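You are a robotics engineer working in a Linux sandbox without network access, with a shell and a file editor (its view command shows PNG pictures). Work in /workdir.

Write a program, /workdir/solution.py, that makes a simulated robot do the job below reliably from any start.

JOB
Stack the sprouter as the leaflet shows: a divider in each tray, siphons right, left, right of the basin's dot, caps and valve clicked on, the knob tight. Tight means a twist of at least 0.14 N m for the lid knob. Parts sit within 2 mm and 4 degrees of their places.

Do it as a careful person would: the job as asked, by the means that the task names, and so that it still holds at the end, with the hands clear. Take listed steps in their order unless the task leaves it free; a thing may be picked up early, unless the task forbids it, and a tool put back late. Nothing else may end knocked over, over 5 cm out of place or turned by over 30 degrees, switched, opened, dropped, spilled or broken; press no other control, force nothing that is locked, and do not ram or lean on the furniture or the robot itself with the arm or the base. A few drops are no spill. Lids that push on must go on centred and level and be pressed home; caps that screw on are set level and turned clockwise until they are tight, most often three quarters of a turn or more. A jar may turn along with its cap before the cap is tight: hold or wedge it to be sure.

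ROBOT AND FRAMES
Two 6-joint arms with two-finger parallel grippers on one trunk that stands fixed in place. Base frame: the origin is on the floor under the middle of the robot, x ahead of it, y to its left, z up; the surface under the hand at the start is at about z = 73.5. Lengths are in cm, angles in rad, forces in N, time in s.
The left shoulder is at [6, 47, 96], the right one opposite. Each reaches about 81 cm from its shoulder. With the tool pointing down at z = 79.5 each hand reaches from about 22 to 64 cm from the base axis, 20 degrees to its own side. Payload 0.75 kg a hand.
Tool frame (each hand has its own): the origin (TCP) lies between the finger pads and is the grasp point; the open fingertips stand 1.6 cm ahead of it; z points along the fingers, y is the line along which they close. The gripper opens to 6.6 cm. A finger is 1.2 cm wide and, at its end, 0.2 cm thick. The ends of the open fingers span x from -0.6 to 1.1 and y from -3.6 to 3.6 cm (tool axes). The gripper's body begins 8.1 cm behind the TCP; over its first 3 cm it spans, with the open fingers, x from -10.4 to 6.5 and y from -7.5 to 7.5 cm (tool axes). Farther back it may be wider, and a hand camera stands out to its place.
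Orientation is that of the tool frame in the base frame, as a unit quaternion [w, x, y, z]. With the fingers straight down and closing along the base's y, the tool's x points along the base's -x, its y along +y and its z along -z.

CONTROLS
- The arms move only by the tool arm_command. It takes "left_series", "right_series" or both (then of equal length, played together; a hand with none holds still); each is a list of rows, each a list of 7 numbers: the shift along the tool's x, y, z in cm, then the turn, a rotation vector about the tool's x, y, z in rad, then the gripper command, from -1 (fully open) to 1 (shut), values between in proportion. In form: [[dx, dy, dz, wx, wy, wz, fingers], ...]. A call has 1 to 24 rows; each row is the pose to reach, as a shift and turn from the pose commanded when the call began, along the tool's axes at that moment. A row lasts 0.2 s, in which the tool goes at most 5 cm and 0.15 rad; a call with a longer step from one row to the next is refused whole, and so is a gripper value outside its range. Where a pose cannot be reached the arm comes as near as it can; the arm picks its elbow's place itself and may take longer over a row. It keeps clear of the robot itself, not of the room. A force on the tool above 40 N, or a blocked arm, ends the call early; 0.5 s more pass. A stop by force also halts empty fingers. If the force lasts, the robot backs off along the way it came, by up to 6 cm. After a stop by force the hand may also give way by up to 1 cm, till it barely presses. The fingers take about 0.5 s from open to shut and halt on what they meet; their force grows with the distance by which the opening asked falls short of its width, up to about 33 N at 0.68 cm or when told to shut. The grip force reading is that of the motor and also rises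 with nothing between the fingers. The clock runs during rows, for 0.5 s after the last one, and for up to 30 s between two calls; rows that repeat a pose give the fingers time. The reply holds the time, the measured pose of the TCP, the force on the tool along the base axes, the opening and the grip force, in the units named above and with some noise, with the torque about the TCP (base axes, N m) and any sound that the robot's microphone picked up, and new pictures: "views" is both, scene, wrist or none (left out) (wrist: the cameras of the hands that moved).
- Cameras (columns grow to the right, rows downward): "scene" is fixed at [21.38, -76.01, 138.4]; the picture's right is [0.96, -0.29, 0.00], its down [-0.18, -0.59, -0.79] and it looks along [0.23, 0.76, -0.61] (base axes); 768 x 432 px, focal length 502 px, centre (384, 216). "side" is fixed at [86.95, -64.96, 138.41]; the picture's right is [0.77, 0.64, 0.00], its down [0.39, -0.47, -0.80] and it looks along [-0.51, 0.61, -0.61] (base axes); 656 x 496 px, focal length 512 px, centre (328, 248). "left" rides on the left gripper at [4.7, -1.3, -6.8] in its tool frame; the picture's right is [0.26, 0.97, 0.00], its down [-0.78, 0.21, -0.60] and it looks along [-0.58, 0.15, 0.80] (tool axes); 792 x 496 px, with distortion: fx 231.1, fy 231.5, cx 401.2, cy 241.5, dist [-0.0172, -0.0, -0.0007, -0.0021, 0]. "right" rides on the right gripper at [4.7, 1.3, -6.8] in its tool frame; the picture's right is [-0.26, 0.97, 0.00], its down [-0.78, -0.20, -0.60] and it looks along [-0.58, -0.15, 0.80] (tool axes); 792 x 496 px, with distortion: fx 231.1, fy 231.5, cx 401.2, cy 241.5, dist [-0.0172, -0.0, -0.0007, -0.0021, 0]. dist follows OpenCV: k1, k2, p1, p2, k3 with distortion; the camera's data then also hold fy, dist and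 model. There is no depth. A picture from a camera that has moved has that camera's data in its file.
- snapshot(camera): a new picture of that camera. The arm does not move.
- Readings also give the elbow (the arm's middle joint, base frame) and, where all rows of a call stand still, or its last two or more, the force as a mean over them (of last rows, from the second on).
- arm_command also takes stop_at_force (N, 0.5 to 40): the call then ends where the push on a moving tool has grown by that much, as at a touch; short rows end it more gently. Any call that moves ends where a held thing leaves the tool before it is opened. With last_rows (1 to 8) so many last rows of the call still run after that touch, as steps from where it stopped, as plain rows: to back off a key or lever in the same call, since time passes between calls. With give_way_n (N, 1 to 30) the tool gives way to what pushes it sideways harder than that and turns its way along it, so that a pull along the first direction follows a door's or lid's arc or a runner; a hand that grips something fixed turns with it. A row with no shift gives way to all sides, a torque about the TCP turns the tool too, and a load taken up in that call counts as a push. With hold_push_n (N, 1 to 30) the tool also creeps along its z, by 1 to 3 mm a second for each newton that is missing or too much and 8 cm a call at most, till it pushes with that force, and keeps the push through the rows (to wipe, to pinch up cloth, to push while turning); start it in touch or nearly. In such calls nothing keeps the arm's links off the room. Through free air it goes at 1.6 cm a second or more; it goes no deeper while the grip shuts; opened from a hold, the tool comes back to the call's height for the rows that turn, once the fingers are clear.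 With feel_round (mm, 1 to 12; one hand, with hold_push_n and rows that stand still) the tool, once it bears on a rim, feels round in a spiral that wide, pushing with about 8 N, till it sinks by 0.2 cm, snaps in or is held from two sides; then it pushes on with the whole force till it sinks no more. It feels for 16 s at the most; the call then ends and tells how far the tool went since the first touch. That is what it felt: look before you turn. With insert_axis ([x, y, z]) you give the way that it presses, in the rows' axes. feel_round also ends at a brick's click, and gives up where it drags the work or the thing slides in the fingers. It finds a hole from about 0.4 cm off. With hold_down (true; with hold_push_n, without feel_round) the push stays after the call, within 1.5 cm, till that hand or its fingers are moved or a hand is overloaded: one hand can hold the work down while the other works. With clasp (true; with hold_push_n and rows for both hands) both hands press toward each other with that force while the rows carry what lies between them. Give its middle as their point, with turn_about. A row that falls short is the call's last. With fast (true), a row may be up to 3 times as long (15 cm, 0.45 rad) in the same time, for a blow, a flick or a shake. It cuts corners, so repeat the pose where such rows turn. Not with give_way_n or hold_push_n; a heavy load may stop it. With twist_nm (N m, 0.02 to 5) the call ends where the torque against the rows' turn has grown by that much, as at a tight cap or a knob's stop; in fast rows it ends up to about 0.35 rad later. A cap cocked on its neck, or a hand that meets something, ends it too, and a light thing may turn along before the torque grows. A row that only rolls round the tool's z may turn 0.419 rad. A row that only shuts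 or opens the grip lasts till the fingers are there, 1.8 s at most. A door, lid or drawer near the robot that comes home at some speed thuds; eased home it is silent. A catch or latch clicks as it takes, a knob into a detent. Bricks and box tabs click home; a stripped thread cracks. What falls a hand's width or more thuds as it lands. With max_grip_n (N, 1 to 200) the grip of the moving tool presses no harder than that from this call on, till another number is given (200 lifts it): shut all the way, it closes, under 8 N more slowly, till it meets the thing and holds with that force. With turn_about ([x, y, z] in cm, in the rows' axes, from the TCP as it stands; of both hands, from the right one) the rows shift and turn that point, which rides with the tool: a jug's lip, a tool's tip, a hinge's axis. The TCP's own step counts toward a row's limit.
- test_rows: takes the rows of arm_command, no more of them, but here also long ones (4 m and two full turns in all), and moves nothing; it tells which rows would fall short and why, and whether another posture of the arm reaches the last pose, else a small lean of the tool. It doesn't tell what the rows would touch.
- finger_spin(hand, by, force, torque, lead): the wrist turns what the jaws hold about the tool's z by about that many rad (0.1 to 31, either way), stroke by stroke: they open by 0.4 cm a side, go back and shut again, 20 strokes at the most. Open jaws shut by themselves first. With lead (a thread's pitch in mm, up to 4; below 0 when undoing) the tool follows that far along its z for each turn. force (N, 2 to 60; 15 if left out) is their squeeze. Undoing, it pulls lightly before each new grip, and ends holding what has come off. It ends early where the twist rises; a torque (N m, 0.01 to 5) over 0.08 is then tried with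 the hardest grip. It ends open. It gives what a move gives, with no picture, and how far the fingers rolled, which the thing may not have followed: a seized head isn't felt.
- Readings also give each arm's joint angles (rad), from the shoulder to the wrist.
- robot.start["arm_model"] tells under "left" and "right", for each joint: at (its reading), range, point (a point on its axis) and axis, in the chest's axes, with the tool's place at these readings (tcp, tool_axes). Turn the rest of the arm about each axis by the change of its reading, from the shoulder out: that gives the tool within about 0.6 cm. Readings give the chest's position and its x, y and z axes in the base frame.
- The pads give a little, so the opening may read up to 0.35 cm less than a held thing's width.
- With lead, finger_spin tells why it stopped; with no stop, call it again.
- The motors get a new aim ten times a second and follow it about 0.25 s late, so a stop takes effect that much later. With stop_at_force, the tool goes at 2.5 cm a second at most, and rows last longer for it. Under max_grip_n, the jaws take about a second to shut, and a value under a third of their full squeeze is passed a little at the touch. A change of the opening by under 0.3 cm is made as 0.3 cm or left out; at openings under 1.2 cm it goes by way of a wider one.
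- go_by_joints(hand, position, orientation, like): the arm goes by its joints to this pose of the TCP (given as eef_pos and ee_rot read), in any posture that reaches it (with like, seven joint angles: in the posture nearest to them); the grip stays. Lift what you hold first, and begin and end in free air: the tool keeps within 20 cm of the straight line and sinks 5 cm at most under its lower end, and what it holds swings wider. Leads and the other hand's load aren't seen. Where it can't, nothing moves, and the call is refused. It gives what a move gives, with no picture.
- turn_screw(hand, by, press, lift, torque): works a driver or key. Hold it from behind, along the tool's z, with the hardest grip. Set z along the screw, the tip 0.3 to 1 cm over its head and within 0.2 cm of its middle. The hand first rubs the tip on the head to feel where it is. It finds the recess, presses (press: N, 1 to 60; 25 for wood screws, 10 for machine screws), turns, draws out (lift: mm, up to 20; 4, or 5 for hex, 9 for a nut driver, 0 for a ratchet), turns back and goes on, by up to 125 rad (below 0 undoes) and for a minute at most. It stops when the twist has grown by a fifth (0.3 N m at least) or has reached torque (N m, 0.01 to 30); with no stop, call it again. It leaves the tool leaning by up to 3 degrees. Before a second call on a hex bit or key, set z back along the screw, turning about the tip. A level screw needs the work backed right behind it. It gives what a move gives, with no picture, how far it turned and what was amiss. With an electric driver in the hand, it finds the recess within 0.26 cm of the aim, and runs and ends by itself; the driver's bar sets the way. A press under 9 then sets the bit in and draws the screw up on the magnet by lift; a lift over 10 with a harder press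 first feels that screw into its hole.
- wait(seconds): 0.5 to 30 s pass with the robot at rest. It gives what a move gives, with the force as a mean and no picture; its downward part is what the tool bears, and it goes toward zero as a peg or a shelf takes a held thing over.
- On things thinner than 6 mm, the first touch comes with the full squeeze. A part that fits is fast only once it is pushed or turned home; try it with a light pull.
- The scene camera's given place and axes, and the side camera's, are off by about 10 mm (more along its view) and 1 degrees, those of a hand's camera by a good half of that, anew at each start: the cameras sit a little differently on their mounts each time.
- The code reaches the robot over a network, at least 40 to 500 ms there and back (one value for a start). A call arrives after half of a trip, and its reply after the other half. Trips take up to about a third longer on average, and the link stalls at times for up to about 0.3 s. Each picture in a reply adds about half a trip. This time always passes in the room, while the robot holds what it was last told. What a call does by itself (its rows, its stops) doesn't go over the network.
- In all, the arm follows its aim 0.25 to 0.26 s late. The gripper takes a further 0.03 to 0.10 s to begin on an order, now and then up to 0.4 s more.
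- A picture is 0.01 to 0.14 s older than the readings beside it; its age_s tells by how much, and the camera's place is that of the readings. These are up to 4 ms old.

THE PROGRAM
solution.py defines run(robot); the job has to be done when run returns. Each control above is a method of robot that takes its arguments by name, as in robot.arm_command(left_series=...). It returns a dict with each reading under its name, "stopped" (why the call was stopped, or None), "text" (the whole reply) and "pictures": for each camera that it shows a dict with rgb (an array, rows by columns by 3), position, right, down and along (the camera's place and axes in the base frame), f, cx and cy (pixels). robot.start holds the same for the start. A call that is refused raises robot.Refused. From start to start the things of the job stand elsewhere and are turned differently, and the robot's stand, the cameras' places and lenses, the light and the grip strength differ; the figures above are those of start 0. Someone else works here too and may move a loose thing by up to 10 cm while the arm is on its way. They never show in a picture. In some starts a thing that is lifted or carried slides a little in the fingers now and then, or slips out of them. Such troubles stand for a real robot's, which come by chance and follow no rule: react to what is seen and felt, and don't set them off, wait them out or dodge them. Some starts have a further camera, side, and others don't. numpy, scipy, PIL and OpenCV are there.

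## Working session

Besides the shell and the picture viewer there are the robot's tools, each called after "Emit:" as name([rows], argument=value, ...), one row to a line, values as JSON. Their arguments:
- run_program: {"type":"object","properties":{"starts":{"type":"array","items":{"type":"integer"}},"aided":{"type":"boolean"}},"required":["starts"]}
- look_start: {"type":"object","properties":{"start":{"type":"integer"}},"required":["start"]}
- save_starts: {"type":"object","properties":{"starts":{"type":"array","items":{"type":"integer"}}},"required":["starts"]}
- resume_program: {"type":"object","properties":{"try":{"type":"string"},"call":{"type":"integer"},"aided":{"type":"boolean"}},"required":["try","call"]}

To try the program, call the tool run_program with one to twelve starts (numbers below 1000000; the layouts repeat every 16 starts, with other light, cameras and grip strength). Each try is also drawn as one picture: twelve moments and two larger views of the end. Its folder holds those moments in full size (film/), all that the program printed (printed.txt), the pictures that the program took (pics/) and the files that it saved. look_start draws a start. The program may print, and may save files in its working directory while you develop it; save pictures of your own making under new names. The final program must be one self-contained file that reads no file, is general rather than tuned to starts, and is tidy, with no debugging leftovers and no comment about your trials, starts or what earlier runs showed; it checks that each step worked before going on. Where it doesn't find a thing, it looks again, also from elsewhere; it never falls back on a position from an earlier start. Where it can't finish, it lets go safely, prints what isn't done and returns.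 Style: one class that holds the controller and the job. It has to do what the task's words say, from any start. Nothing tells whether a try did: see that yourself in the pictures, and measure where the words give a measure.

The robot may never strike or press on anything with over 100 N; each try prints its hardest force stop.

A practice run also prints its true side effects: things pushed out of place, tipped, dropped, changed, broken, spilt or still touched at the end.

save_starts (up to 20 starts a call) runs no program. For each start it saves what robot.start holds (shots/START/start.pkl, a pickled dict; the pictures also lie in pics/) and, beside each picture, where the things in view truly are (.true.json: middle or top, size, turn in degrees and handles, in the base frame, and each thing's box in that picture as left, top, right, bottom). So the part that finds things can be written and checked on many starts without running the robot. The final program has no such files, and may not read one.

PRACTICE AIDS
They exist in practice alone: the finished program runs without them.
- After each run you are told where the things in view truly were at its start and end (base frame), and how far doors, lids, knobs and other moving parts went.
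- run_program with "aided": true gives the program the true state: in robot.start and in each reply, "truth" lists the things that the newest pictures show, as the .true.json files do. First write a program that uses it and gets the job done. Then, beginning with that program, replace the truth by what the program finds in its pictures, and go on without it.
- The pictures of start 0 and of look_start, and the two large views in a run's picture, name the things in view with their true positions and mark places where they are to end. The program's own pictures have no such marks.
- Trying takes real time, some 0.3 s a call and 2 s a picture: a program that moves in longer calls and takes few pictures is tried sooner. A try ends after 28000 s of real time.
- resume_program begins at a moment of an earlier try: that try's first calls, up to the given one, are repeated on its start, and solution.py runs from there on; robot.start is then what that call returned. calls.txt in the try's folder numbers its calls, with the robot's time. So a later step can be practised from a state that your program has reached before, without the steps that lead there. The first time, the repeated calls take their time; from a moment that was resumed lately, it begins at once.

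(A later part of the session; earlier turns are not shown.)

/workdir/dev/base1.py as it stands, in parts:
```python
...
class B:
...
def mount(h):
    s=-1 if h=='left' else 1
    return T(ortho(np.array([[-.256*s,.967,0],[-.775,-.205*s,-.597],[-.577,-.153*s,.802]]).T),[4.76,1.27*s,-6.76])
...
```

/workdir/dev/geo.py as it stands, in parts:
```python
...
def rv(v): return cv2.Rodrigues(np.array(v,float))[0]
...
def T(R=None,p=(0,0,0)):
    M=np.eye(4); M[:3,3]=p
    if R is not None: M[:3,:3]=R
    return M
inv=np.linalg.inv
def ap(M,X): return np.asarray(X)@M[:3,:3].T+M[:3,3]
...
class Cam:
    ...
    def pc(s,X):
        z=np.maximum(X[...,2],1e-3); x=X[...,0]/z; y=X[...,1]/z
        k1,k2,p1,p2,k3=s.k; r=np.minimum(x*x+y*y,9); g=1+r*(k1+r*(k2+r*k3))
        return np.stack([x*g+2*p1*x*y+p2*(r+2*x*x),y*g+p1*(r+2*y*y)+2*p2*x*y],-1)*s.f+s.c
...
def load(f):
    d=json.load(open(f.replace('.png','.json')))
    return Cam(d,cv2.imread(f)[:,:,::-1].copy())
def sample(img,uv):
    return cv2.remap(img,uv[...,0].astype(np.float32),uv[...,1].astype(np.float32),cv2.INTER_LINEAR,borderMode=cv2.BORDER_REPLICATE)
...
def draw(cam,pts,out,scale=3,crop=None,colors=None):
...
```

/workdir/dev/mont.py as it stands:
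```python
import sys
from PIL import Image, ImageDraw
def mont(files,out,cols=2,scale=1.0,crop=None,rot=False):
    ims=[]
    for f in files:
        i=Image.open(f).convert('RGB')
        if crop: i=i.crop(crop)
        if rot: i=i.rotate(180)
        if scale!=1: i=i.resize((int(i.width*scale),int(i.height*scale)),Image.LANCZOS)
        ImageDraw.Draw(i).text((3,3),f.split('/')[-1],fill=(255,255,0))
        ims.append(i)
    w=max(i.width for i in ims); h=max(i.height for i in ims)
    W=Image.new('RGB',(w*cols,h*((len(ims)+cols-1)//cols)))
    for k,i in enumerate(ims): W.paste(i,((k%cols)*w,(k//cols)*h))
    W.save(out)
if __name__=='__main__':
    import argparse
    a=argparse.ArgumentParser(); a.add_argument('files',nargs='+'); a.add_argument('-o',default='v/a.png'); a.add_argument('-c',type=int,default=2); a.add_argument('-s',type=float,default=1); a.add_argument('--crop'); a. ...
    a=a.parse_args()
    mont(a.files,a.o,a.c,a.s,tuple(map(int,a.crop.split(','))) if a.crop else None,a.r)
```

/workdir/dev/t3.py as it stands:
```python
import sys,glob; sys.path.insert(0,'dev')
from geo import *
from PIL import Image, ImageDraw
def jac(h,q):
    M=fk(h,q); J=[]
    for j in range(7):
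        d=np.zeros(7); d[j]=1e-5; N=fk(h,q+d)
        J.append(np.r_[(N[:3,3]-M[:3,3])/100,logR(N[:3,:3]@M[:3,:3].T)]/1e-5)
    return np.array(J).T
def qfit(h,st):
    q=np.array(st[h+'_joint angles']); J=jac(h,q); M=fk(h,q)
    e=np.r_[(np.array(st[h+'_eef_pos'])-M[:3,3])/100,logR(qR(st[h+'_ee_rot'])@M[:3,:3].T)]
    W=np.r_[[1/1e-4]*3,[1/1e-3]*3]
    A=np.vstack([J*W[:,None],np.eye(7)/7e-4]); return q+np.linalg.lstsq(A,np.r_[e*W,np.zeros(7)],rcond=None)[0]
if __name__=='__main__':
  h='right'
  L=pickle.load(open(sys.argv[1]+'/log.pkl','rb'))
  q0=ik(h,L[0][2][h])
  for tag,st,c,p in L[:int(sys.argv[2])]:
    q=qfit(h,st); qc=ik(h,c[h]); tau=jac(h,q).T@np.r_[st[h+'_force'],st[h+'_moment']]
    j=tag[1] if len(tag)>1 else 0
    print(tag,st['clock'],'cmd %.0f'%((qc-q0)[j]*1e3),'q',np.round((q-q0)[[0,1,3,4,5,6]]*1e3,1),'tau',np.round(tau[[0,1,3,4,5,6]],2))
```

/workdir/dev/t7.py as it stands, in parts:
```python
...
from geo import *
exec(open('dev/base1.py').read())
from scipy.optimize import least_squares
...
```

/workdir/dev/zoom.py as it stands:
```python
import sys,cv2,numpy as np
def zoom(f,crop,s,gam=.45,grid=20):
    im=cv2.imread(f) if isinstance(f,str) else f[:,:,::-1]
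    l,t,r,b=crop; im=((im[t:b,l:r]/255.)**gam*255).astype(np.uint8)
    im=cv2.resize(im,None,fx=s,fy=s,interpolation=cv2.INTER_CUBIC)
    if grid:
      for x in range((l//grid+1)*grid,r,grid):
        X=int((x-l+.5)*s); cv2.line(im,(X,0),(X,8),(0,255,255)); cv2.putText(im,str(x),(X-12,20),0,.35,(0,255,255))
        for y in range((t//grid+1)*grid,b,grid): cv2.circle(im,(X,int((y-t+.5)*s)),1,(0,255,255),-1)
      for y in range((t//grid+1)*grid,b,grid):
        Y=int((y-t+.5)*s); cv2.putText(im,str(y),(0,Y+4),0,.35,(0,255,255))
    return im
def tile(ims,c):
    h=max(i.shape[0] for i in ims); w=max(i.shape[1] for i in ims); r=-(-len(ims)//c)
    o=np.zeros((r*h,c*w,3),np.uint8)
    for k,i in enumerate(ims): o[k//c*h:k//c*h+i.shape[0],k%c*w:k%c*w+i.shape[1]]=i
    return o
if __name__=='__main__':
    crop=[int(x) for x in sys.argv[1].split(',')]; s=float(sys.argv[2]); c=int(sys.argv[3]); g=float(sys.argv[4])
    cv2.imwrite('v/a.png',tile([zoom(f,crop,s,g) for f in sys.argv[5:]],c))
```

```bash
cd /workdir; cat > dev/t6.py <<'E'
import sys,glob; sys.path.insert(0,'dev')
from geo import *
exec(open('dev/base1.py').read())
from scipy.optimize import least_squares
from scipy.sparse import lil_matrix
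data=[]
for k,w in zip(['010','003','004','006'],[6.6,5.3,3.98,2.64]):
    for h in ('left','right'): data.append((('x',h),h,w,load(f'runs/006_start12/pics/{k}_{h}.png')))
for s in range(16):
    for h in ('left','right'): data.append(((s,h),h,6.6,load(f'shots/{s}/pics/000_{h}.png')))
keys=sorted({d[0] for d in data},key=str)
g0=np.array([-.25,.7,1.6,-.3,0.,.28,.37,0,0.05])
def edges(g,w,eye):
    xb,xa,z0,bx,by,ax,ay,dz,ta=g; P=[];Q=[];O=[]
    for s in (1,-1):
        f=lambda x,t,z:np.array([x,s*(w/2+t),z])
        segs=[(f(xa,ta,z0),f(xa+3*ax,ta+3*ay,z0-3),[0,s,0],np.linspace(.06,.95,24))]
        if s*(eye[1]-s*w/2)<-.5: segs+=[(f(xb,0,z0+dz),f(xb+5*bx,5*by,z0-5),[-1,0,0],np.linspace(.04,.95,24)),(f(xb,0,z0+dz),f(xa,0,z0),[0,0,1],np.linspace(.2,.8,8))]
        for a,b,o,t in segs:
            P.append(a+t[:,None]*(b-a)); Q.append(np.tile(b-a,(len(t),1))); O.append(np.tile(o,(len(t),1)))
    return np.vstack(P),np.vstack(Q),np.vstack(O).astype(float)
def geom(cam,X,P,Q,O):
    C=inv(X); uv=cam.pc(ap(C,P)); t=cam.pc(ap(C,P+.001*Q))-uv; t/=np.linalg.norm(t,axis=1)[:,None]
    n=np.c_[-t[:,1],t[:,0]]; n*=np.sign((n*(cam.pc(ap(C,P+.001*O))-uv)).sum(1))[:,None]
    return uv,n
def X_(h,x): return mount(h)@T(rv(x[:3]),x[3:])
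def coarse(cam,h,w,g):
    im=cv2.GaussianBlur(np.log(cam.rgb.astype(np.float32).max(2)+10).clip(3.6,4.6),(0,0),2)
    P,Q,O=edges(g,w,mount(h)[:3,3]); uv,n=geom(cam,mount(h),P,Q,O)
    rng=np.random.default_rng(0); mu=np.zeros(3); sd=np.array([.4,.4,1])
    for it in range(6):
        x=mu+sd*rng.normal(size=(3000,3))
        u=cam.pc(ap(inv(mount(h)),P)[None]-x[:,None]); k=max(3,12-3*it)
        sc=(sample(im,u+k*n)-sample(im,u-k*n)).sum(1); e=x[np.argsort(-sc)[:25]]; mu=e.mean(0); sd=e.std(0)*1.3+.02
    return np.r_[0,0,0,mu]
xs={}
for k,h,w,cam in data:
    if k not in xs: xs[k]=coarse(cam,h,w,g0)
g=g0.copy()
for L in (12,8,4,2,2):
    obs=[]
    for k,h,w,cam in data:
        im=cam.rgb.astype(np.float32).mean(2)
        P,Q,O=edges(g,w,mount(h)[:3,3]); uv,n=geom(cam,X_(h,xs[k]),P,Q,O)
        s=np.arange(-L,L+.01,.1); U=uv[:,None]+n[:,None]*s[None,:,None]
        a=sample(im,U+n[:,None]*.8); b=sample(im,U-n[:,None]*.8); pr=cv2.blur(a-b,(9,1))*(sample(im,U-n[:,None]*2.5)<60)
        i=pr.argmax(1); obs.append((uv+n*s[i][:,None],n,pr.max(1)>12))
    def res(x):
        r=[]
        for (k,h,w,cam),(q,n,m) in zip(data,obs):
            j=9+6*keys.index(k); P,_,_=edges(x[:9],w,mount(h)[:3,3])
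            r.append(((cam.pc(ap(inv(X_(h,x[j:j+6])),P))-q)*n).sum(1)[m])
        return np.r_[np.concatenate(r),(x[9:].reshape(-1,6)/[.01,.01,.01,.35,.35,.8]).ravel()*.3]
    x=np.r_[g,np.ravel([xs[k] for k in keys])]
    for it in range(4):
        r=res(x); n=len(r)-len(x)+9; J=np.zeros((len(r),len(x)))
        for j in range(9): d=np.zeros(len(x)); d[j]=1e-5; J[:,j]=(res(x+d)-r)/1e-5
        own=np.concatenate([np.full(m.sum(),keys.index(k)) for (k,h,w,cam),(q,_,m) in zip(data,obs)]+[np.repeat(np.arange(len(keys)),6)])
        for j in range(6): d=np.zeros(len(x)); d[9+j::6]=1e-5; J[np.arange(len(r)),9+6*own+j]=(res(x+d)-r)/1e-5
        w=np.ones(len(r)); w[:n]=1/(1+(r[:n]/(.15*L+.1))**2); x=x-np.linalg.solve(J.T@(J*w[:,None])+1e-6*np.eye(len(x)),J.T@(w*r))
    g=x[:9]; xs={k:x[9+6*i:15+6*i] for i,k in enumerate(keys)}
    print(L,g,np.median(np.abs(r[:n])),np.percentile(np.abs(r[:n]),90))
A=np.array(list(xs.values())); A[:,:3]/=d2r; print(A.mean(0),A.std(0))
for i,k in enumerate(keys):
    print(k,xs[k][:3]/d2r,xs[k][3:],round(np.median(np.abs(r[:n][own[:n]==i])),2))
pickle.dump((g,xs),open('dev/t6.pkl','wb'))
from zoom import tile
cv2.imwrite('v/a.png',tile([draw(cam,[geom(cam,X_(h,xs[k]),*edges(g,w,mount(h)[:3,3]))[0]],None,2,(150,130,640,400))[:,:,::-1] for k,h,w,cam in data[:2]+data[6:10]],2))
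E
time python3 dev/t6.py
```

```text
12 [-0.021  0.957  1.575 -0.348  0.095  0.205  0.424 -0.003  0.164] 0.145651228436418 0.5440138445093562
8 [-0.03   0.954  1.578 -0.354  0.097  0.206  0.42   0.003  0.189] 0.10842217900239656 0.39933497915735927
4 [-0.032  0.95   1.579 -0.354  0.097  0.206  0.421  0.002  0.193] 0.1002085029130621 0.3353646598000428
2 [-0.035  0.947  1.579 -0.353  0.096  0.207  0.419  0.003  0.198] 0.09786670988912739 0.30621534366793185
2 [-0.035  0.945  1.579 -0.353  0.096  0.207  0.419  0.004  0.202] 0.09989042479939661 0.30140664135329986
[-0.033  0.107  0.015 -0.037 -0.011 -0.044] [0.352 0.378 0.366 0.238 0.291 0.572]
('x', 'left') [0.205 0.125 0.105] [-0.187 -0.409  0.639] 0.18
('x', 'right') [ 0.267 -0.688  0.217] [-0.265  0.222 -0.271] 0.2
(0, 'left') [-0.419 -0.254 -0.274] [-0.158  0.181  1.133] 0.1
(0, 'right') [ 0.132 -0.019  0.377] [ 0.142  0.191 -0.106] 0.09
(1, 'left') [0.092 0.612 0.182] [-0.293 -0.328 -1.155] 0.1
(1, 'right') [-0.742 -0.561 -0.037] [-0.44  0.33  0.56] 0.1
(10, 'left') [-0.302  0.307 -0.756] [-0.114 -0.052  0.543] 0.09
(10, 'right') [-0.286  0.192  0.256] [0.119 0.095 0.561] 0.1
(11, 'left') [-0.148 -0.155  0.589] [-0.267  0.082  0.623] 0.1
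(11, 'right') [ 0.165 -0.003  0.084] [-0.142  0.308 -0.155] 0.09
(12, 'left') [0.004 0.272 0.091] [-0.212 -0.435  0.644] 0.1
(12, 'right') [ 0.18  -0.681  0.255] [-0.259  0.199 -0.229] 0.09
(13, 'left') [ 0.16   0.26  -0.533] [-0.078  0.388 -1.494] 0.1
(13, 'right') [-0.452  0.003 -0.499] [-0.042 -0.179 -0.168] 0.1
(14, 'left') [-0.374  1.08   0.534] [ 0.078 -0.215 -0.483] 0.1
(14, 'right') [-0.14   0.467 -0.563] [ 0.039 -0.394  0.045] 0.1
(15, 'left') [ 0.448 -0.112  0.082] [-0.291 -0.583  0.405] 0.09
(15, 'right') [0.068 0.04  0.039] [ 0.012 -0.076 -0.193] 0.09
(2, 'left') [0.476 0.337 0.158] [0.015 0.292 0.613] 0.1
(2, 'right') [0.468 0.189 0.25 ] [-0.335 -0.665  0.184] 0.1
(3, 'left') [-0.615  0.52  -0.819] [-0.112  0.107 -0.129] 0.1
(3, 'right') [0.187 0.163 0.618] [-0.173 -0.33  -0.105] 0.1
(4, 'left') [-0.053 -0.147 -0.31 ] [ 0.187 -0.01  -0.465] 0.09
(4, 'right') [-0.029 -0.235 -0.121] [0.534 0.353 0.211] 0.09
(5, 'left') [-0.374  0.765  0.158] [-0.194  0.287 -0.166] 0.1
(5, 'right') [-0.141 -0.14  -0.447] [ 0.43   0.207 -0.439] 0.1
(6, 'left') [ 0.406  0.522 -0.04 ] [-0.171  0.024 -0.695] 0.1
(6, 'right') [-0.613 -0.204  0.172] [ 0.312  0.081 -0.132] 0.1
(7, 'left') [ 0.54  -0.092  0.278] [-0.07  -0.249 -0.912] 0.09
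(7, 'right') [ 0.525  0.163 -0.415] [ 0.17  -0.022 -0.006] 0.1
(8, 'left') [0.184 0.241 0.4  ] [0.467 0.374 0.025] 0.09
(8, 'right') [-0.368  0.367  0.328] [-0.153  0.094 -1.029] 0.09
(9, 'left') [-0.13   0.421  0.084] [-0.116 -0.406  0.212] 0.11
(9, 'right') [-0.455 -0.101  0.057] [0.322 0.159 0.453] 0.1
real	0m8.268s
user	0m10.439s
sys	0m0.396s
```

```bash
cd /workdir
python3 dev/mont.py runs/003_start12/pics/{002,004,007,009,011,014,016,019}_left.png -o v/a.png -c 2 -s 1 --crop 0,0,792,330;python3 dev/mont.py runs/003_start12/pics/{021,023,026}_left.png runs/003_start12/pics/{030,032,034,037,039,042,044}_right.png -o v/b.png -c 2 -s 1 --crop 0,0,792,300
```

```text
(no output)
```

View /workdir/v/a.png

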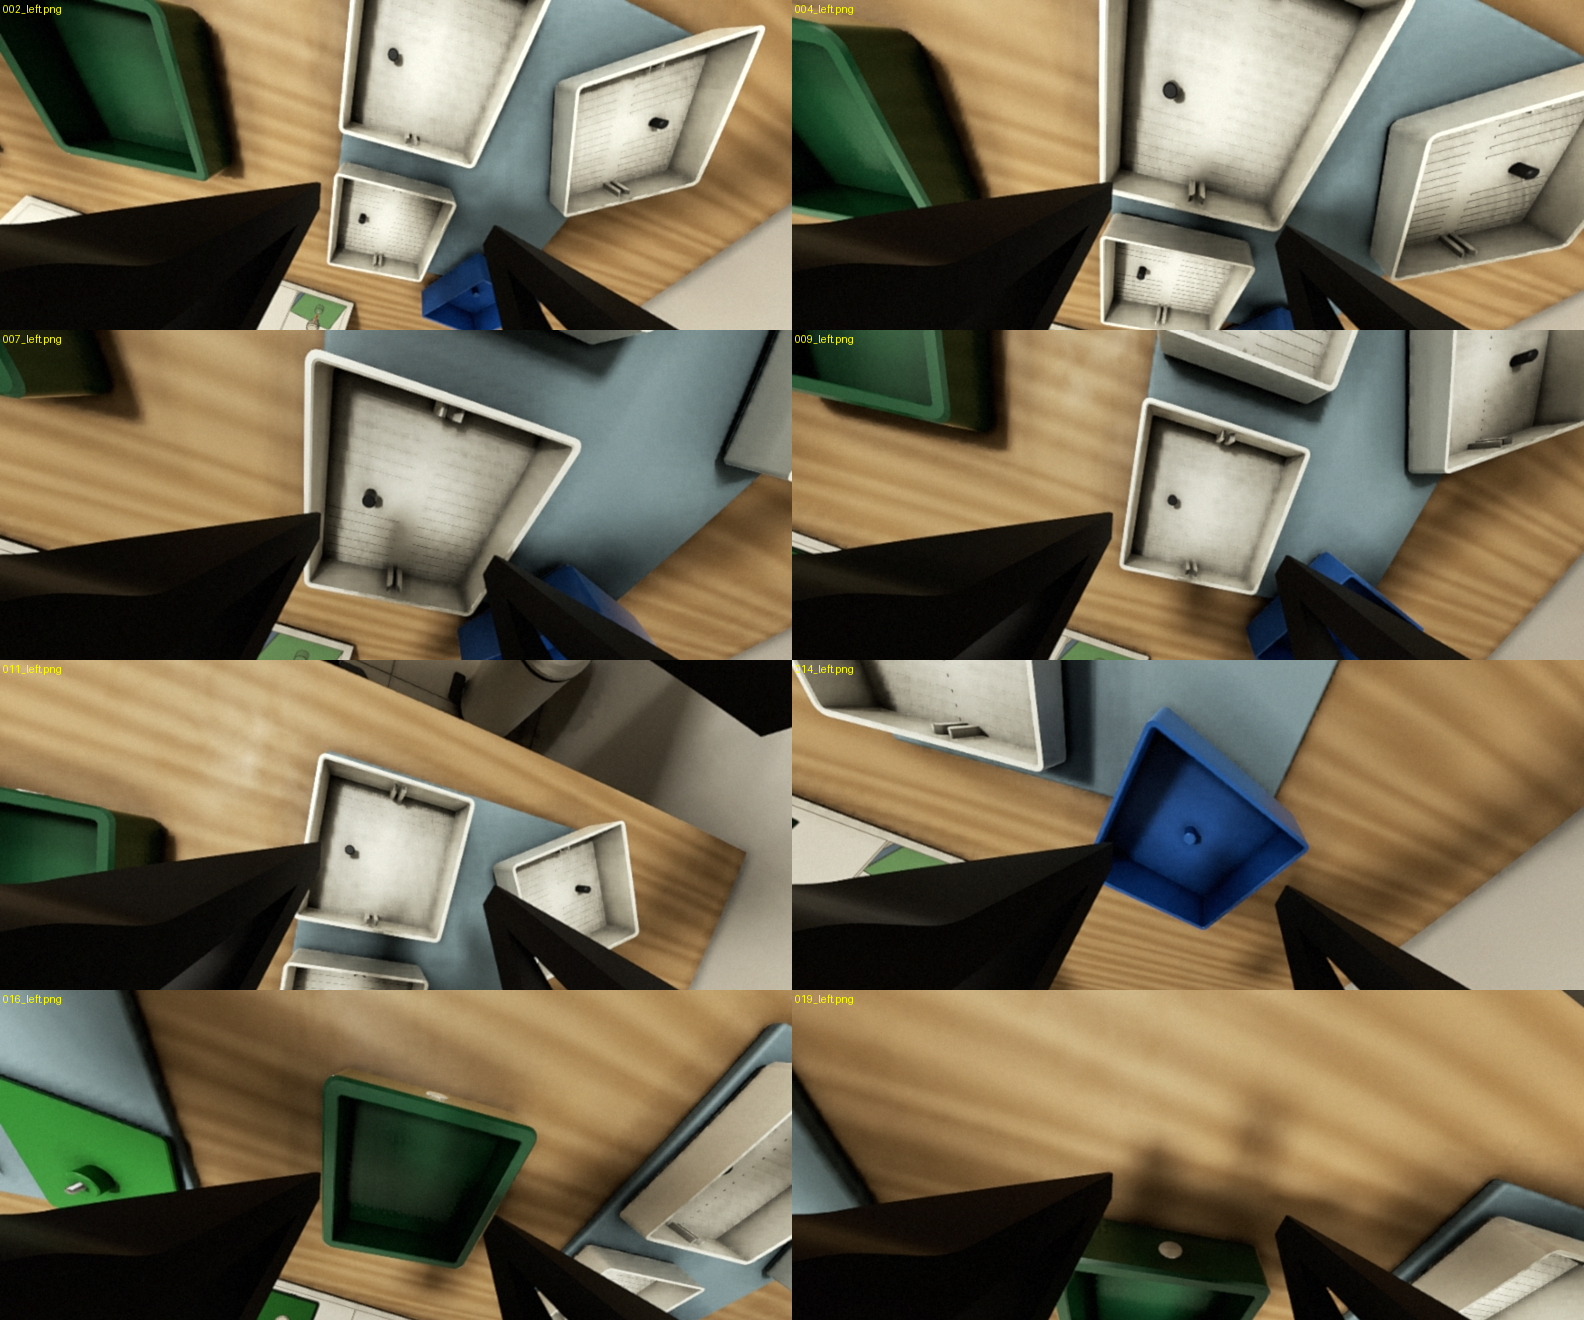

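View /workdir/v/b.png

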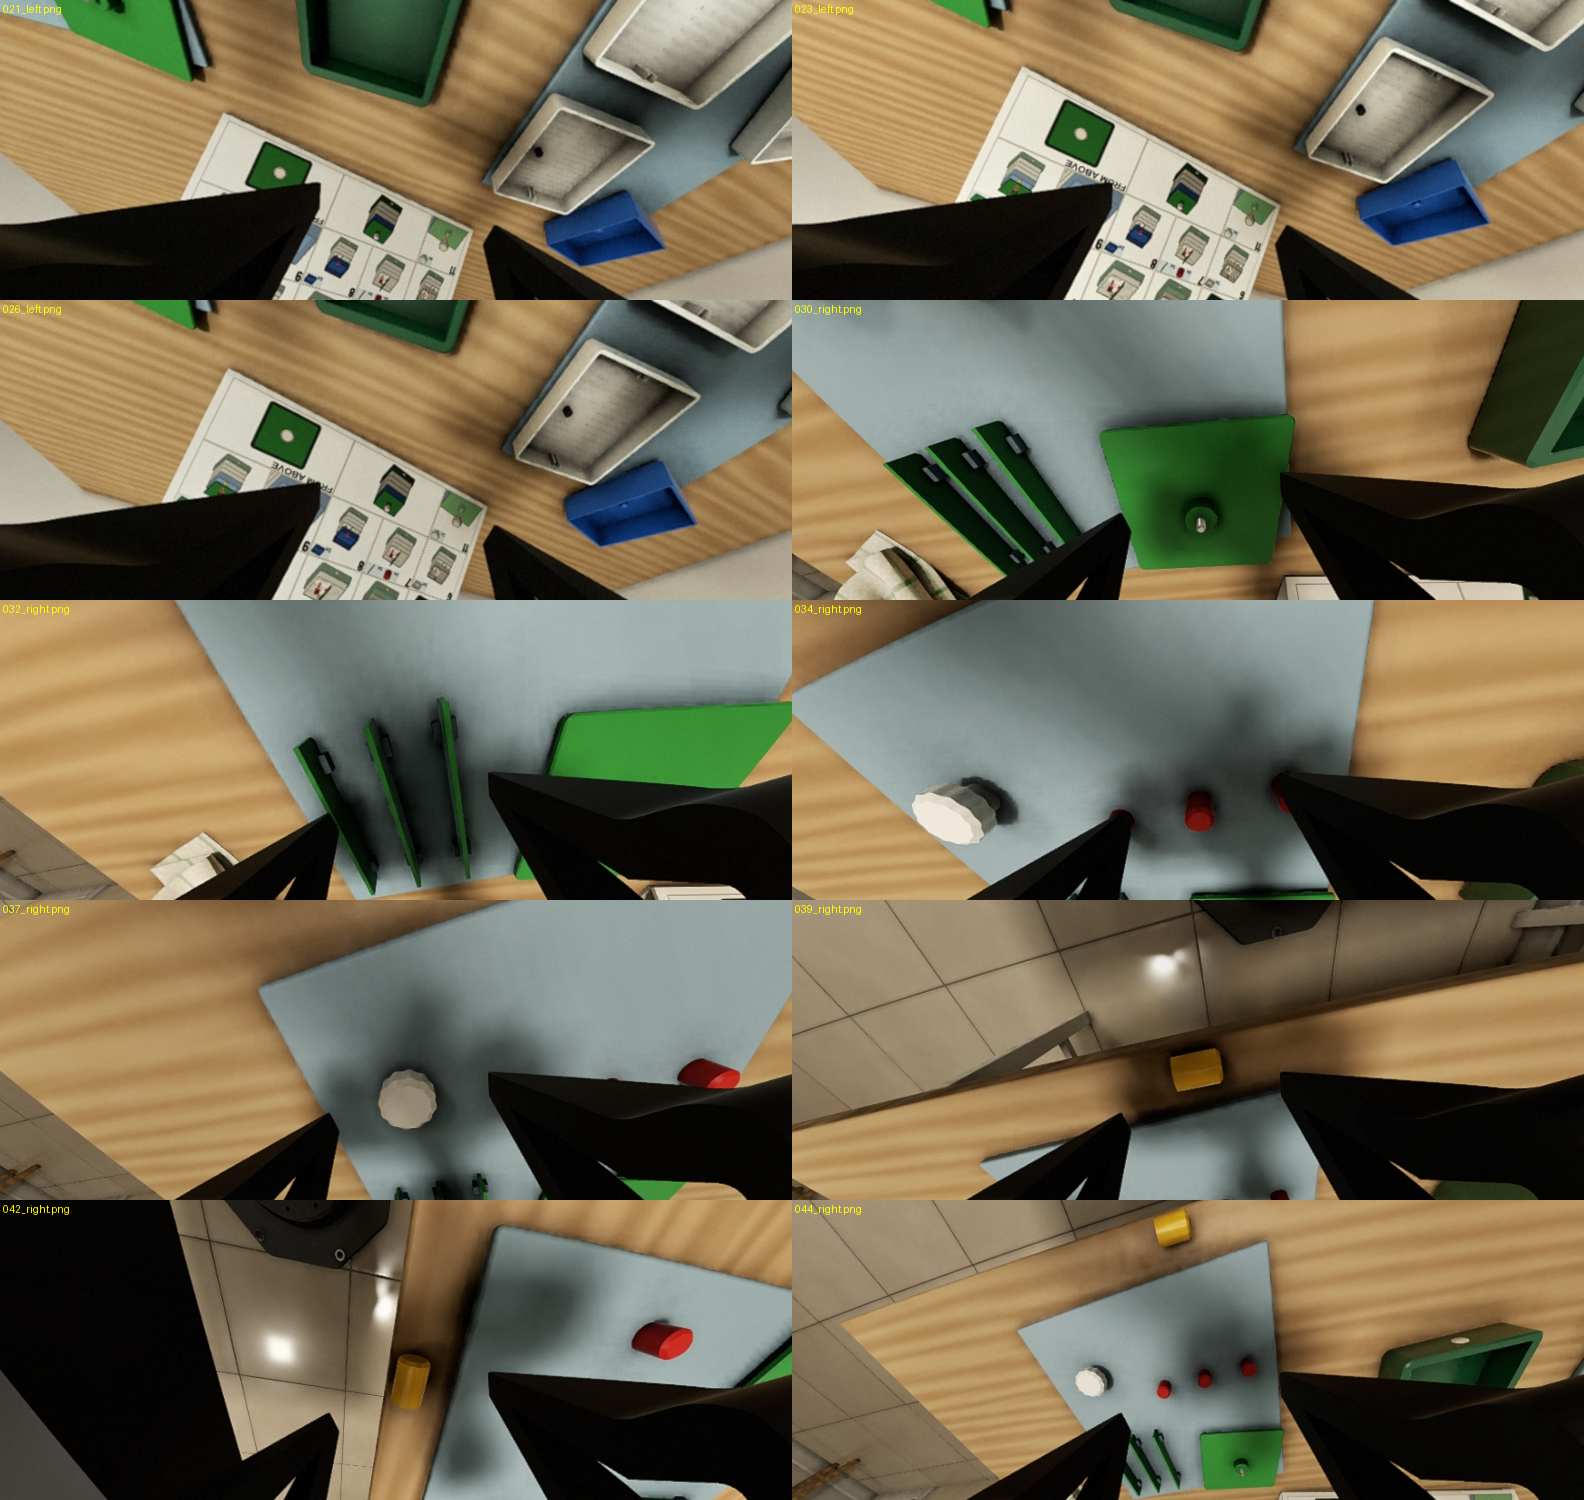

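```bash
cd /workdir; python3 dev/t4.py | cut -c1-150 | sed -n '6,70p'; python3 dev/t3.py runs/005_start12 45 | cut -c1-150
```

```text
[ 0.     2.855  2.572 -0.278 -0.32  -0.04 ] [0.    8.385 3.446 0.227 0.251 0.055]
(0, 0, 0) rms mm [2.369 2.491 1.845] deg [0.353 0.376 0.236] med [1.408 1.346 1.095 0.649 0.502 0.443]
  off [ 0.851 -0.848  1.398 -1.03  -2.77   2.107] 
  comp [-0. -0. -0. -0.  0.  0.] 
  back [ 0.  0.  0. -0. -0.  0.] 
  cam [ 0.135  0.831 -0.797] [-0.341 -0.313  0.783] [0. 0. 0.] [0. 0. 0.]
(1, 0, 0) rms mm [2.334 2.39  1.286] deg [0.406 0.354 0.201] med [0.977 1.073 0.68  0.658 0.388 0.329]
  off [ 0.878 -1.556 -0.092 -1.13  -2.682  2.192] 
  comp [ 0.     0.081  0.513  1.927 -0.095 -0.568] 
  back [-0.  0.  0.  0. -0. -0.] 
  cam [ 0.118  0.774 -0.812] [-0.379 -0.346  0.875] [0. 0. 0.] [0. 0. 0.]
(1, 1, 0) rms mm [2.327 2.387 1.277] deg [0.406 0.356 0.201] med [1.014 1.061 0.634 0.639 0.374 0.351]
  off [ 0.879 -0.779 -0.045 -1.121 -2.68   2.193] 
  comp [ 0.     0.081  0.512  2.501 -0.02  -2.262] 
  back [ 0.    -0.779 -0.045 -0.092 -0.012  0.073] 
  cam [ 0.121  0.772 -0.812] [-0.381 -0.346  0.876] [0. 0. 0.] [0. 0. 0.]
(1, 1, 1) rms mm [1.872 1.569 0.974] deg [0.322 0.341 0.145] med [0.386 0.43  0.347 0.223 0.333 0.155]
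  off [ 0.673  0.179 -0.337 -1.155 -2.435  1.776] 
  comp [ 0.    -0.01   0.22   1.051  0.1   -0.758] 
  back [-0.     0.179 -0.337 -0.046 -0.006  0.085] 
  cam [ 0.194  0.688 -0.507] [-0.339 -0.309  0.877] [-0.102 -0.187  0.531] [-0.096 -0.428  0.196]
0.19 197 [0.56 0.39 1.51 0.13 1.39 1.12] [-2.7 -0.9 -1.   0.1  1.3 -0. ]
0.11 220 [ 0.67  0.95  0.73 -0.12  1.92  2.47] [-0.6 -0.1  0.1 -0.3  0.4 -0. ]
0.12 201 [0.45 0.33 1.81 0.21 0.95 2.25] [ 0.3  0.3  0.7  0.1  0.  -0.2]
0.21 213 [0.4  0.44 1.48 0.17 0.98 1.33] [ 0.6  0.2  0.3 -0.   0.1 -0. ]
0.12 198 [ 0.79  0.3   1.73 -0.25  1.33  0.  ] [ 0.3  0.1  0.2  0.1 -0.2 -0. ]
0.19 186 [ 0.83  0.49  1.37 -0.16  1.51  1.51] [-0.  -0.9  0.7 -0.5  0.4 -0. ]
0.2 198 [ 0.71  0.61  1.35 -0.15  1.64 -0.06] [-0.1  0.   0.5 -0.1 -0.   0.1]
0.2 234 [0.37 0.23 1.96 0.45 0.86 1.34] [-0.3  0.3  0.2  0.3  0.2 -0.1]
0.2 216 [ 0.59  0.59  1.15 -0.12  1.39  0.96] [0.2 1.  0.1 0.8 0.1 0.1]
0.2 248 [-0.05  0.02  2.28  0.79  1.05 -1.13] [ 0.3  0.3 -0.5  0.1 -0.4  0.2]
0.19 248 [0.32 0.55 1.29 0.34 1.77 0.04] [-0.4 -0.1  0.4  0.1  0.5  0.1]
0.23 199 [ 0.53  0.36  1.55 -0.09  0.89  1.84] [ 3.2 -5.2 -2.5 -2.1 -1.9  0.3]
0.19 133 [ 0.64  0.51  1.3  -0.45  1.39 -0.95] [-10.1   0.1  -2.8   0.1   5.6   2. ]
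0.19 164 [ 0.62  0.83  0.97 -0.46  1.53 -1.47] [-0.3 -1.3 -0.2 -1.   0.1 -0.3]
0.26 225 [ 0.49  0.68  1.08 -0.13  1.25  2.6 ] [ 2.  -0.4 -0.8 -0.  -0.8  0.3]
0.2 240 [ 0.39 -0.19  2.42  0.49  0.6  -0.24] [-0.3  0.2  0.2  0.   0.4  0.1]
0.19 206 [ 0.85  0.21  1.84 -0.24  1.08  1.46] [-0.3  0.5  0.2  0.3  0.3 -0.1]
0.19 250 [ 0.95  0.21  1.88 -0.34  1.11  1.17] [-0.3  0.5 -0.3  0.2 -0.1 -0.2]
0.11 141 [ 0.15  0.5   1.59  0.51  1.   -1.17] [-0.1 -1.9  0.5 -1.8  0.4 -0.1]
0.11 155 [ 0.34  0.66  1.03 -0.01  1.54 -1.32] [-1.  -0.6 -0.2 -0.   0.6  0.2]
0.39 227 [ 0.51  0.82  0.75 -0.02  1.71  0.77] [-2.2 -0.5 -2.8  0.2 -0.4  0.7]
0.18 214 [0.66 0.88 0.82 0.01 1.95 1.21] [-0.1  0.7  0.4  0.5  0.2 -0. ]
0.19 182 [0.53 0.28 1.87 0.16 0.93 1.32] [-0.5  0.8  0.3  0.2  0.4 -0. ]
0.22 212 [0.41 0.57 1.15 0.13 1.28 1.6 ] [ 1.3 -1.1 -1.2 -0.8 -0.8 -0.5]
0.2 199 [ 0.39  0.33  1.55  0.1   1.52 -1.02] [ 0.4 -3.3  0.2 -1.9 -0.5  0.1]
0.2 244 [ 0.72  0.36  1.73 -0.24  1.06  2.64] [ 0.1 -0.   0.3 -0.1 -0.1 -0.1]
0.19 197 [ 0.67  0.58  1.3  -0.02  1.58  1.13] [ 0.4  0.2  0.8  0.2  0.1 -0.6]
0.3 206 [0.39 0.74 0.88 0.16 1.51 1.46] [-0.4 -7.2 -2.9 -4.7 -0.2  0.4]
0.18 135 [ 0.33  0.92  0.86  0.19  2.02 -1.46] [ 0.1  0.  -0.1  0.3  0.  -0.2]
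0.2 208 [0.48 0.48 1.55 0.13 1.23 2.24] [ 0.3  0.4  0.7  0.1 -0.1 -0.1]
0.29 257 [ 0.93  0.87  1.05 -0.56  1.96 -0.97] [ 0.1 -0.3  0.1 -0.1 -0.1 -0.2]
0.22 140 [ 0.73  0.17  1.96 -0.29  1.08 -0.62] [-1.8  1.2 -1.2  0.8  0.2  0.7]
0.11 169 [ 0.47  0.27  1.82 -0.    0.72  0.52] [ 0.9  1.   0.3  0.6 -0.4 -0.3]
0.19 224 [ 0.31  0.9   0.81  0.36  2.12 -0.13] [-0.7  0.   0.5  0.1  0.3 -0.4]
0.11 147 [ 0.51  0.6   1.21 -0.05  1.37  0.45] [ 1.6  0.7  0.3  1.  -0.9 -0. ]
0.18 261 [ 0.89  0.39  1.59 -0.34  1.25  2.29] [-0.5  0.2 -0.3  0.2  0.3  0.1]
0.2 188 [ 0.97  0.6   1.58 -0.55  1.5  -0.05] [ 0.6  0.2 -0.1 -0.2 -0.4  0. ]
0.19 167 [ 0.39  0.82  0.74  0.08  1.81 -0.01] [ 1.9  0.9  0.3  0.5 -1.2 -0.6]
0.2 217 [ 0.12 -0.13  2.44  0.69  0.63 -2.  ] [ 0.3  0.   0.8 -0.2 -0.4  0.6]
0.2 265 [ 0.72 -0.08  2.26 -0.18  0.53  1.98] [-0.1 -0.1  0.2 -0.1 -0.1 -0.3]
0.19 200 [0.26 0.23 1.84 0.5  1.2  0.43] [ 0.4  0.6  0.4  0.4  0.3 -0.5]
('jump',) 1.4 cmd 0 q [ 1.9  3.6 18.4 -2.   3.3 -2.2] tau [ 0.5   0.93  2.67  0.18  1.82 -0.02]
('wait',) 3.2 cmd 0 q [ 1.6  5.  16.6 -1.9  0.4 -2.4] tau [ 0.01 -0.03  1.9  -0.08  1.65 -0.04]
('wait',) 5.0 cmd 0 q [ 1.7  5.4 15.9 -1.8 -0.1 -2.4] tau [-0.06  0.06  1.69 -0.06  1.43 -0.02]
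('wait',) 6.8 cmd 0 q [ 1.6  5.9 14.9 -2.3 -0.4 -2.3] tau [ 0.   -0.25  1.21 -0.03  1.19 -0.03]
('wait',) 8.6 cmd 0 q [ 1.6  5.6 15.5 -2.  -1.9 -2.4] tau [ 0.17 -0.11  1.21  0.05  1.09  0.04]
('step', 0) 9.6 cmd 3 q [ 1.7  6.4 14.2 -1.6 -1.  -1.7] tau [-0.19  0.41  1.49 -0.09  1.03  0.01]
('step', 0) 10.6 cmd 6 q [ 3.   6.6 14.2 -0.6 -1.1 -2.1] tau [-0.28  0.41  2.49 -0.11  1.75  0.  ]
('step', 0) 11.6 cmd 9 q [ 7.9  8.2 11.5 -0.7 -1.1  1.6] tau [-0.47  0.69  2.65 -0.26  1.65 -0.02]
('step', 0) 12.6 cmd 12 q [13.   8.9  9.5 -0.2  0.   1.9] tau [ 0.03  0.6   2.09 -0.04  1.35 -0.02]
('step', 0) 13.6 cmd 15 q [13.5  9.3  9.5 -0.2 -0.2  1.4] tau [ 0.19  0.68  1.46 -0.01  0.79 -0.01]
('step', 0) 14.6 cmd 18 q [18.4  9.8  8.7 -0.1  0.2  1.7] tau [0.42 0.13 1.58 0.11 1.21 0.01]
('step', 0) 15.6 cmd 21 q [20.3 10.3  8.5  0.3  0.1  1.6] tau [0.08 0.96 2.71 0.02 1.7  0.02]
('step', 0) 16.6 cmd 24 q [24.7 11.1  8.3  0.5 -0.4  1.7] tau [ 0.02  0.64  1.77 -0.1   1.05 -0.05]
('step', 0) 17.6 cmd 24 q [24.6 11.5  7.2  0.5  0.1  1.7] tau [-0.06  0.43  1.77 -0.03  1.14 -0.01]
('step', 0) 18.7 cmd 24 q [24.7 11.6  7.   0.5  0.   1.7] tau [ 0.19  0.56  1.64  0.02  1.02 -0.03]
('step', 0) 19.7 cmd 21 q [25.  12.   6.5  0.1 -0.   1.9] tau [ 0.47  0.34  1.25  0.12  0.79 -0.05]
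('step', 0) 20.7 cmd 18 q [18.5 11.4  6.1  0.4  0.5 -2.3] tau [-0.18  0.1   1.04 -0.11  0.75 -0.01]
('step', 0) 21.8 cmd 15 q [15.7 12.5  5.2  0.5  0.7 -5.3] tau [ 0.15  0.33  0.63  0.    0.37 -0.01]
('step', 0) 22.8 cmd 12 q [14.6 12.6  5.2  1.3  0.7 -3.7] tau [-0.23 -0.05  0.48 -0.16  0.5  -0.03]
('step', 0) 23.8 cmd 9 q [10.6 12.5  5.1  1.3  0.7 -3.7] tau [ 0.36  0.46  1.69  0.15  1.11 -0.  ]
('step', 0) 24.8 cmd 6 q [ 4.7 13.   4.7  1.9  0.3 -3.1] tau [-0.22  0.11  0.78 -0.14  0.58  0.01]
('step', 0) 25.9 cmd 3 q [ 4.6 13.1  4.9  1.8  0.3 -3.1] tau [ 0.22 -0.11 -0.58  0.03 -0.36 -0.02]
('step', 0) 26.9 cmd -0 q [-0.8 13.1  4.7  1.9 -0.2 -5.6] tau [ 0.15 -0.25 -0.33  0.06 -0.02  0.05]
('step', 0) 28.0 cmd -3 q [-3.8 13.3  4.3  2.7  0.3 -5.3] tau [-0.2  -0.67 -0.35 -0.11  0.12  0.01]
('step', 0) 29.0 cmd -6 q [-6.2 14.   4.7  2.5  0.  -5.5] tau [ 0.13 -0.37 -0.92 -0.   -0.47  0.01]
('step', 0) 30.0 cmd -9 q [-9.9 13.6  5.3  3.1 -0.8 -5.4] tau [ 0.33 -0.46 -1.13  0.12 -0.58  0.03]
('step', 0) 31.0 cmd -12 q [-9.3 13.3  6.2 -2.1 -1.3  1.3] tau [-0.09  0.16  1.16  0.    0.73 -0.03]
('step', 0) 32.0 cmd -15 q [-11.9  14.3   5.   -2.1   0.4   1.2] tau [ 0.18  0.21 -0.22  0.13 -0.36  0.02]
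('step', 0) 33.0 cmd -18 q [-14.3  13.7   5.   -2.    0.7   1.7] tau [-0.3  -0.15 -0.67 -0.07 -0.55  0.03]
('step', 0) 34.1 cmd -18 q [-17.4  13.7   5.8  -0.1   0.2  -2.3] tau [-0.01 -0.67 -1.1  -0.09 -0.55 -0.04]
('step', 0) 35.1 cmd -18 q [-17.5  13.8   6.   -0.1   0.2  -2.3] tau [ 0.43 -0.2  -0.77  0.14 -0.5  -0.01]
('step', 0) 36.1 cmd -15 q [-17.5  13.8   6.3  -0.1   0.3  -2.3] tau [-0.04 -1.24 -1.65 -0.09 -0.68 -0.02]
('step', 0) 37.1 cmd -12 q [-16.6  13.8   6.3   0.    0.3  -2. ] tau [-0.11  0.24 -0.34 -0.14 -0.42 -0.04]
('step', 0) 38.2 cmd -9 q [-12.8  14.    6.2   1.4   0.4  -2.9] tau [-0.42  0.18  0.64 -0.21  0.31 -0.04]
('step', 0) 39.3 cmd -6 q [-11.1  13.5   6.1   1.3   2.1  -3. ] tau [-0.28  0.73  1.47 -0.17  0.73 -0.02]
('step', 0) 40.2 cmd -3 q [-8.3 13.6  6.4  1.4  2.3 -2.7] tau [ 0.47 -0.03  0.85  0.09  0.63 -0.05]
('step', 0) 41.3 cmd -0 q [-5.4 13.5  6.1  1.8  2.2 -0.4] tau [-0.12  0.2   1.16 -0.08  0.79  0.  ]
('step', 1) 42.3 cmd 3 q [-5.4 13.5  6.1  1.8  2.2 -0.4] tau [-0.04 -0.22  0.18 -0.07  0.3  -0.02]
('step', 1) 43.3 cmd 6 q [-5.1 13.6  6.3  1.7  0.7 -3.6] tau [-0.23 -0.55 -0.28 -0.17  0.18 -0.03]
('step', 1) 44.3 cmd 9 q [-2.3 16.6  6.1  1.4  3.9 -0.7] tau [-0.37  0.59  2.15 -0.08  1.37 -0.01]
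('step', 1) 45.4 cmd 12 q [-2.  17.3  6.2  0.3  3.5 -0.5] tau [ 0.58 -0.16  0.91  0.26  0.83 -0.  ]
('step', 1) 46.4 cmd 15 q [-1.6 17.6  6.5  0.3  0.5 -0.3] tau [ 0.22 -1.   -1.01  0.14 -0.23  0.03]
('step', 1) 47.7 cmd 18 q [-2.  24.4  6.8  0.3 -1.8 -0.5] tau [-0.09  0.01  1.24  0.05  0.99  0.01]
('step', 1) 48.8 cmd 21 q [-1.6 27.7  6.1  0.6  0.2 -0.4] tau [-0.09  0.15  1.17 -0.    0.86 -0.02]
('step', 1) 49.9 cmd 24 q [-1.4 28.   6.4  0.2 -1.6 -0.3] tau [-0.45 -0.83 -0.18 -0.14  0.36  0.02]
```

```bash
cd /workdir; cat > dev/t8.py <<'E'
import sys,glob; sys.path.insert(0,'dev')
from geo import *
exec(open('dev/base1.py').read())
g,xs=pickle.load(open('dev/t6.pkl','rb'))
data=[]
for k,w in zip(['010','003','004','006','007','008'],[6.6,5.3,3.98,2.64,1.32,0]):
    for h in ('left','right'): data.append((('x',h),h,w,load(f'runs/006_start12/pics/{k}_{h}.png')))
for s in range(16):
    for h in ('left','right'): data.append(((s,h),h,6.6,load(f'shots/{s}/pics/000_{h}.png')))
X,Y,Z=np.meshgrid(np.arange(-4,4.6,.1),np.arange(-.3,5,.1),np.arange(-8,1.7,.4),indexing='ij')
P=np.c_[X.ravel(),Y.ravel(),Z.ravel()]; cnt=np.zeros(len(P)); seen=np.zeros(len(P))
for k,h,w,cam in data:
    C=inv(mount(h)@T(rv(xs[k][:3]),xs[k][3:])); im=cv2.GaussianBlur(cam.rgb,(0,0),1).astype(float)
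    e=((im.max(2)>135)|((im.max(2)-im.min(2))>45))
    for s in (1,-1):
        Q=ap(C,(P+[0,w/2,0])*[1,s,1]); u=np.round(cam.pc(Q)).astype(int); m=(Q[:,2]>.3)&(u[:,0]>=0)&(u[:,0]<792)&(u[:,1]>=0)&(u[:,1]<496)&(np.abs(Q[:,:2]).max(1)<2*Q[:,2])
        cnt[m]+=e[u[m,1],u[m,0]]; seen[m]+=1
V=((cnt<2)*np.where(seen>3,255,90)).reshape(X.shape).astype(np.uint8)
from zoom import tile
ims=[]
for i in range(V.shape[2]-1,-1,-1):
    im=cv2.cvtColor(cv2.resize(V[::-1,:,i],None,fx=3,fy=3,interpolation=0),cv2.COLOR_GRAY2BGR)
    for x in range(-4,5):
        for y in range(5): cv2.circle(im,(int((y+.3)*30+1),int((4.5-x)*30+1)),2 if x==0 else 1,(0,0,255),-1)
    cv2.putText(im,'%.1f'%Z[0,0,i],(100,250),0,.5,(0,255,255)); im[:,-1]=(255,0,0); ims.append(im)
cv2.imwrite('v/a.png',tile(ims,9))
E
python3 dev/t8.py
```

```text
(no output)
```

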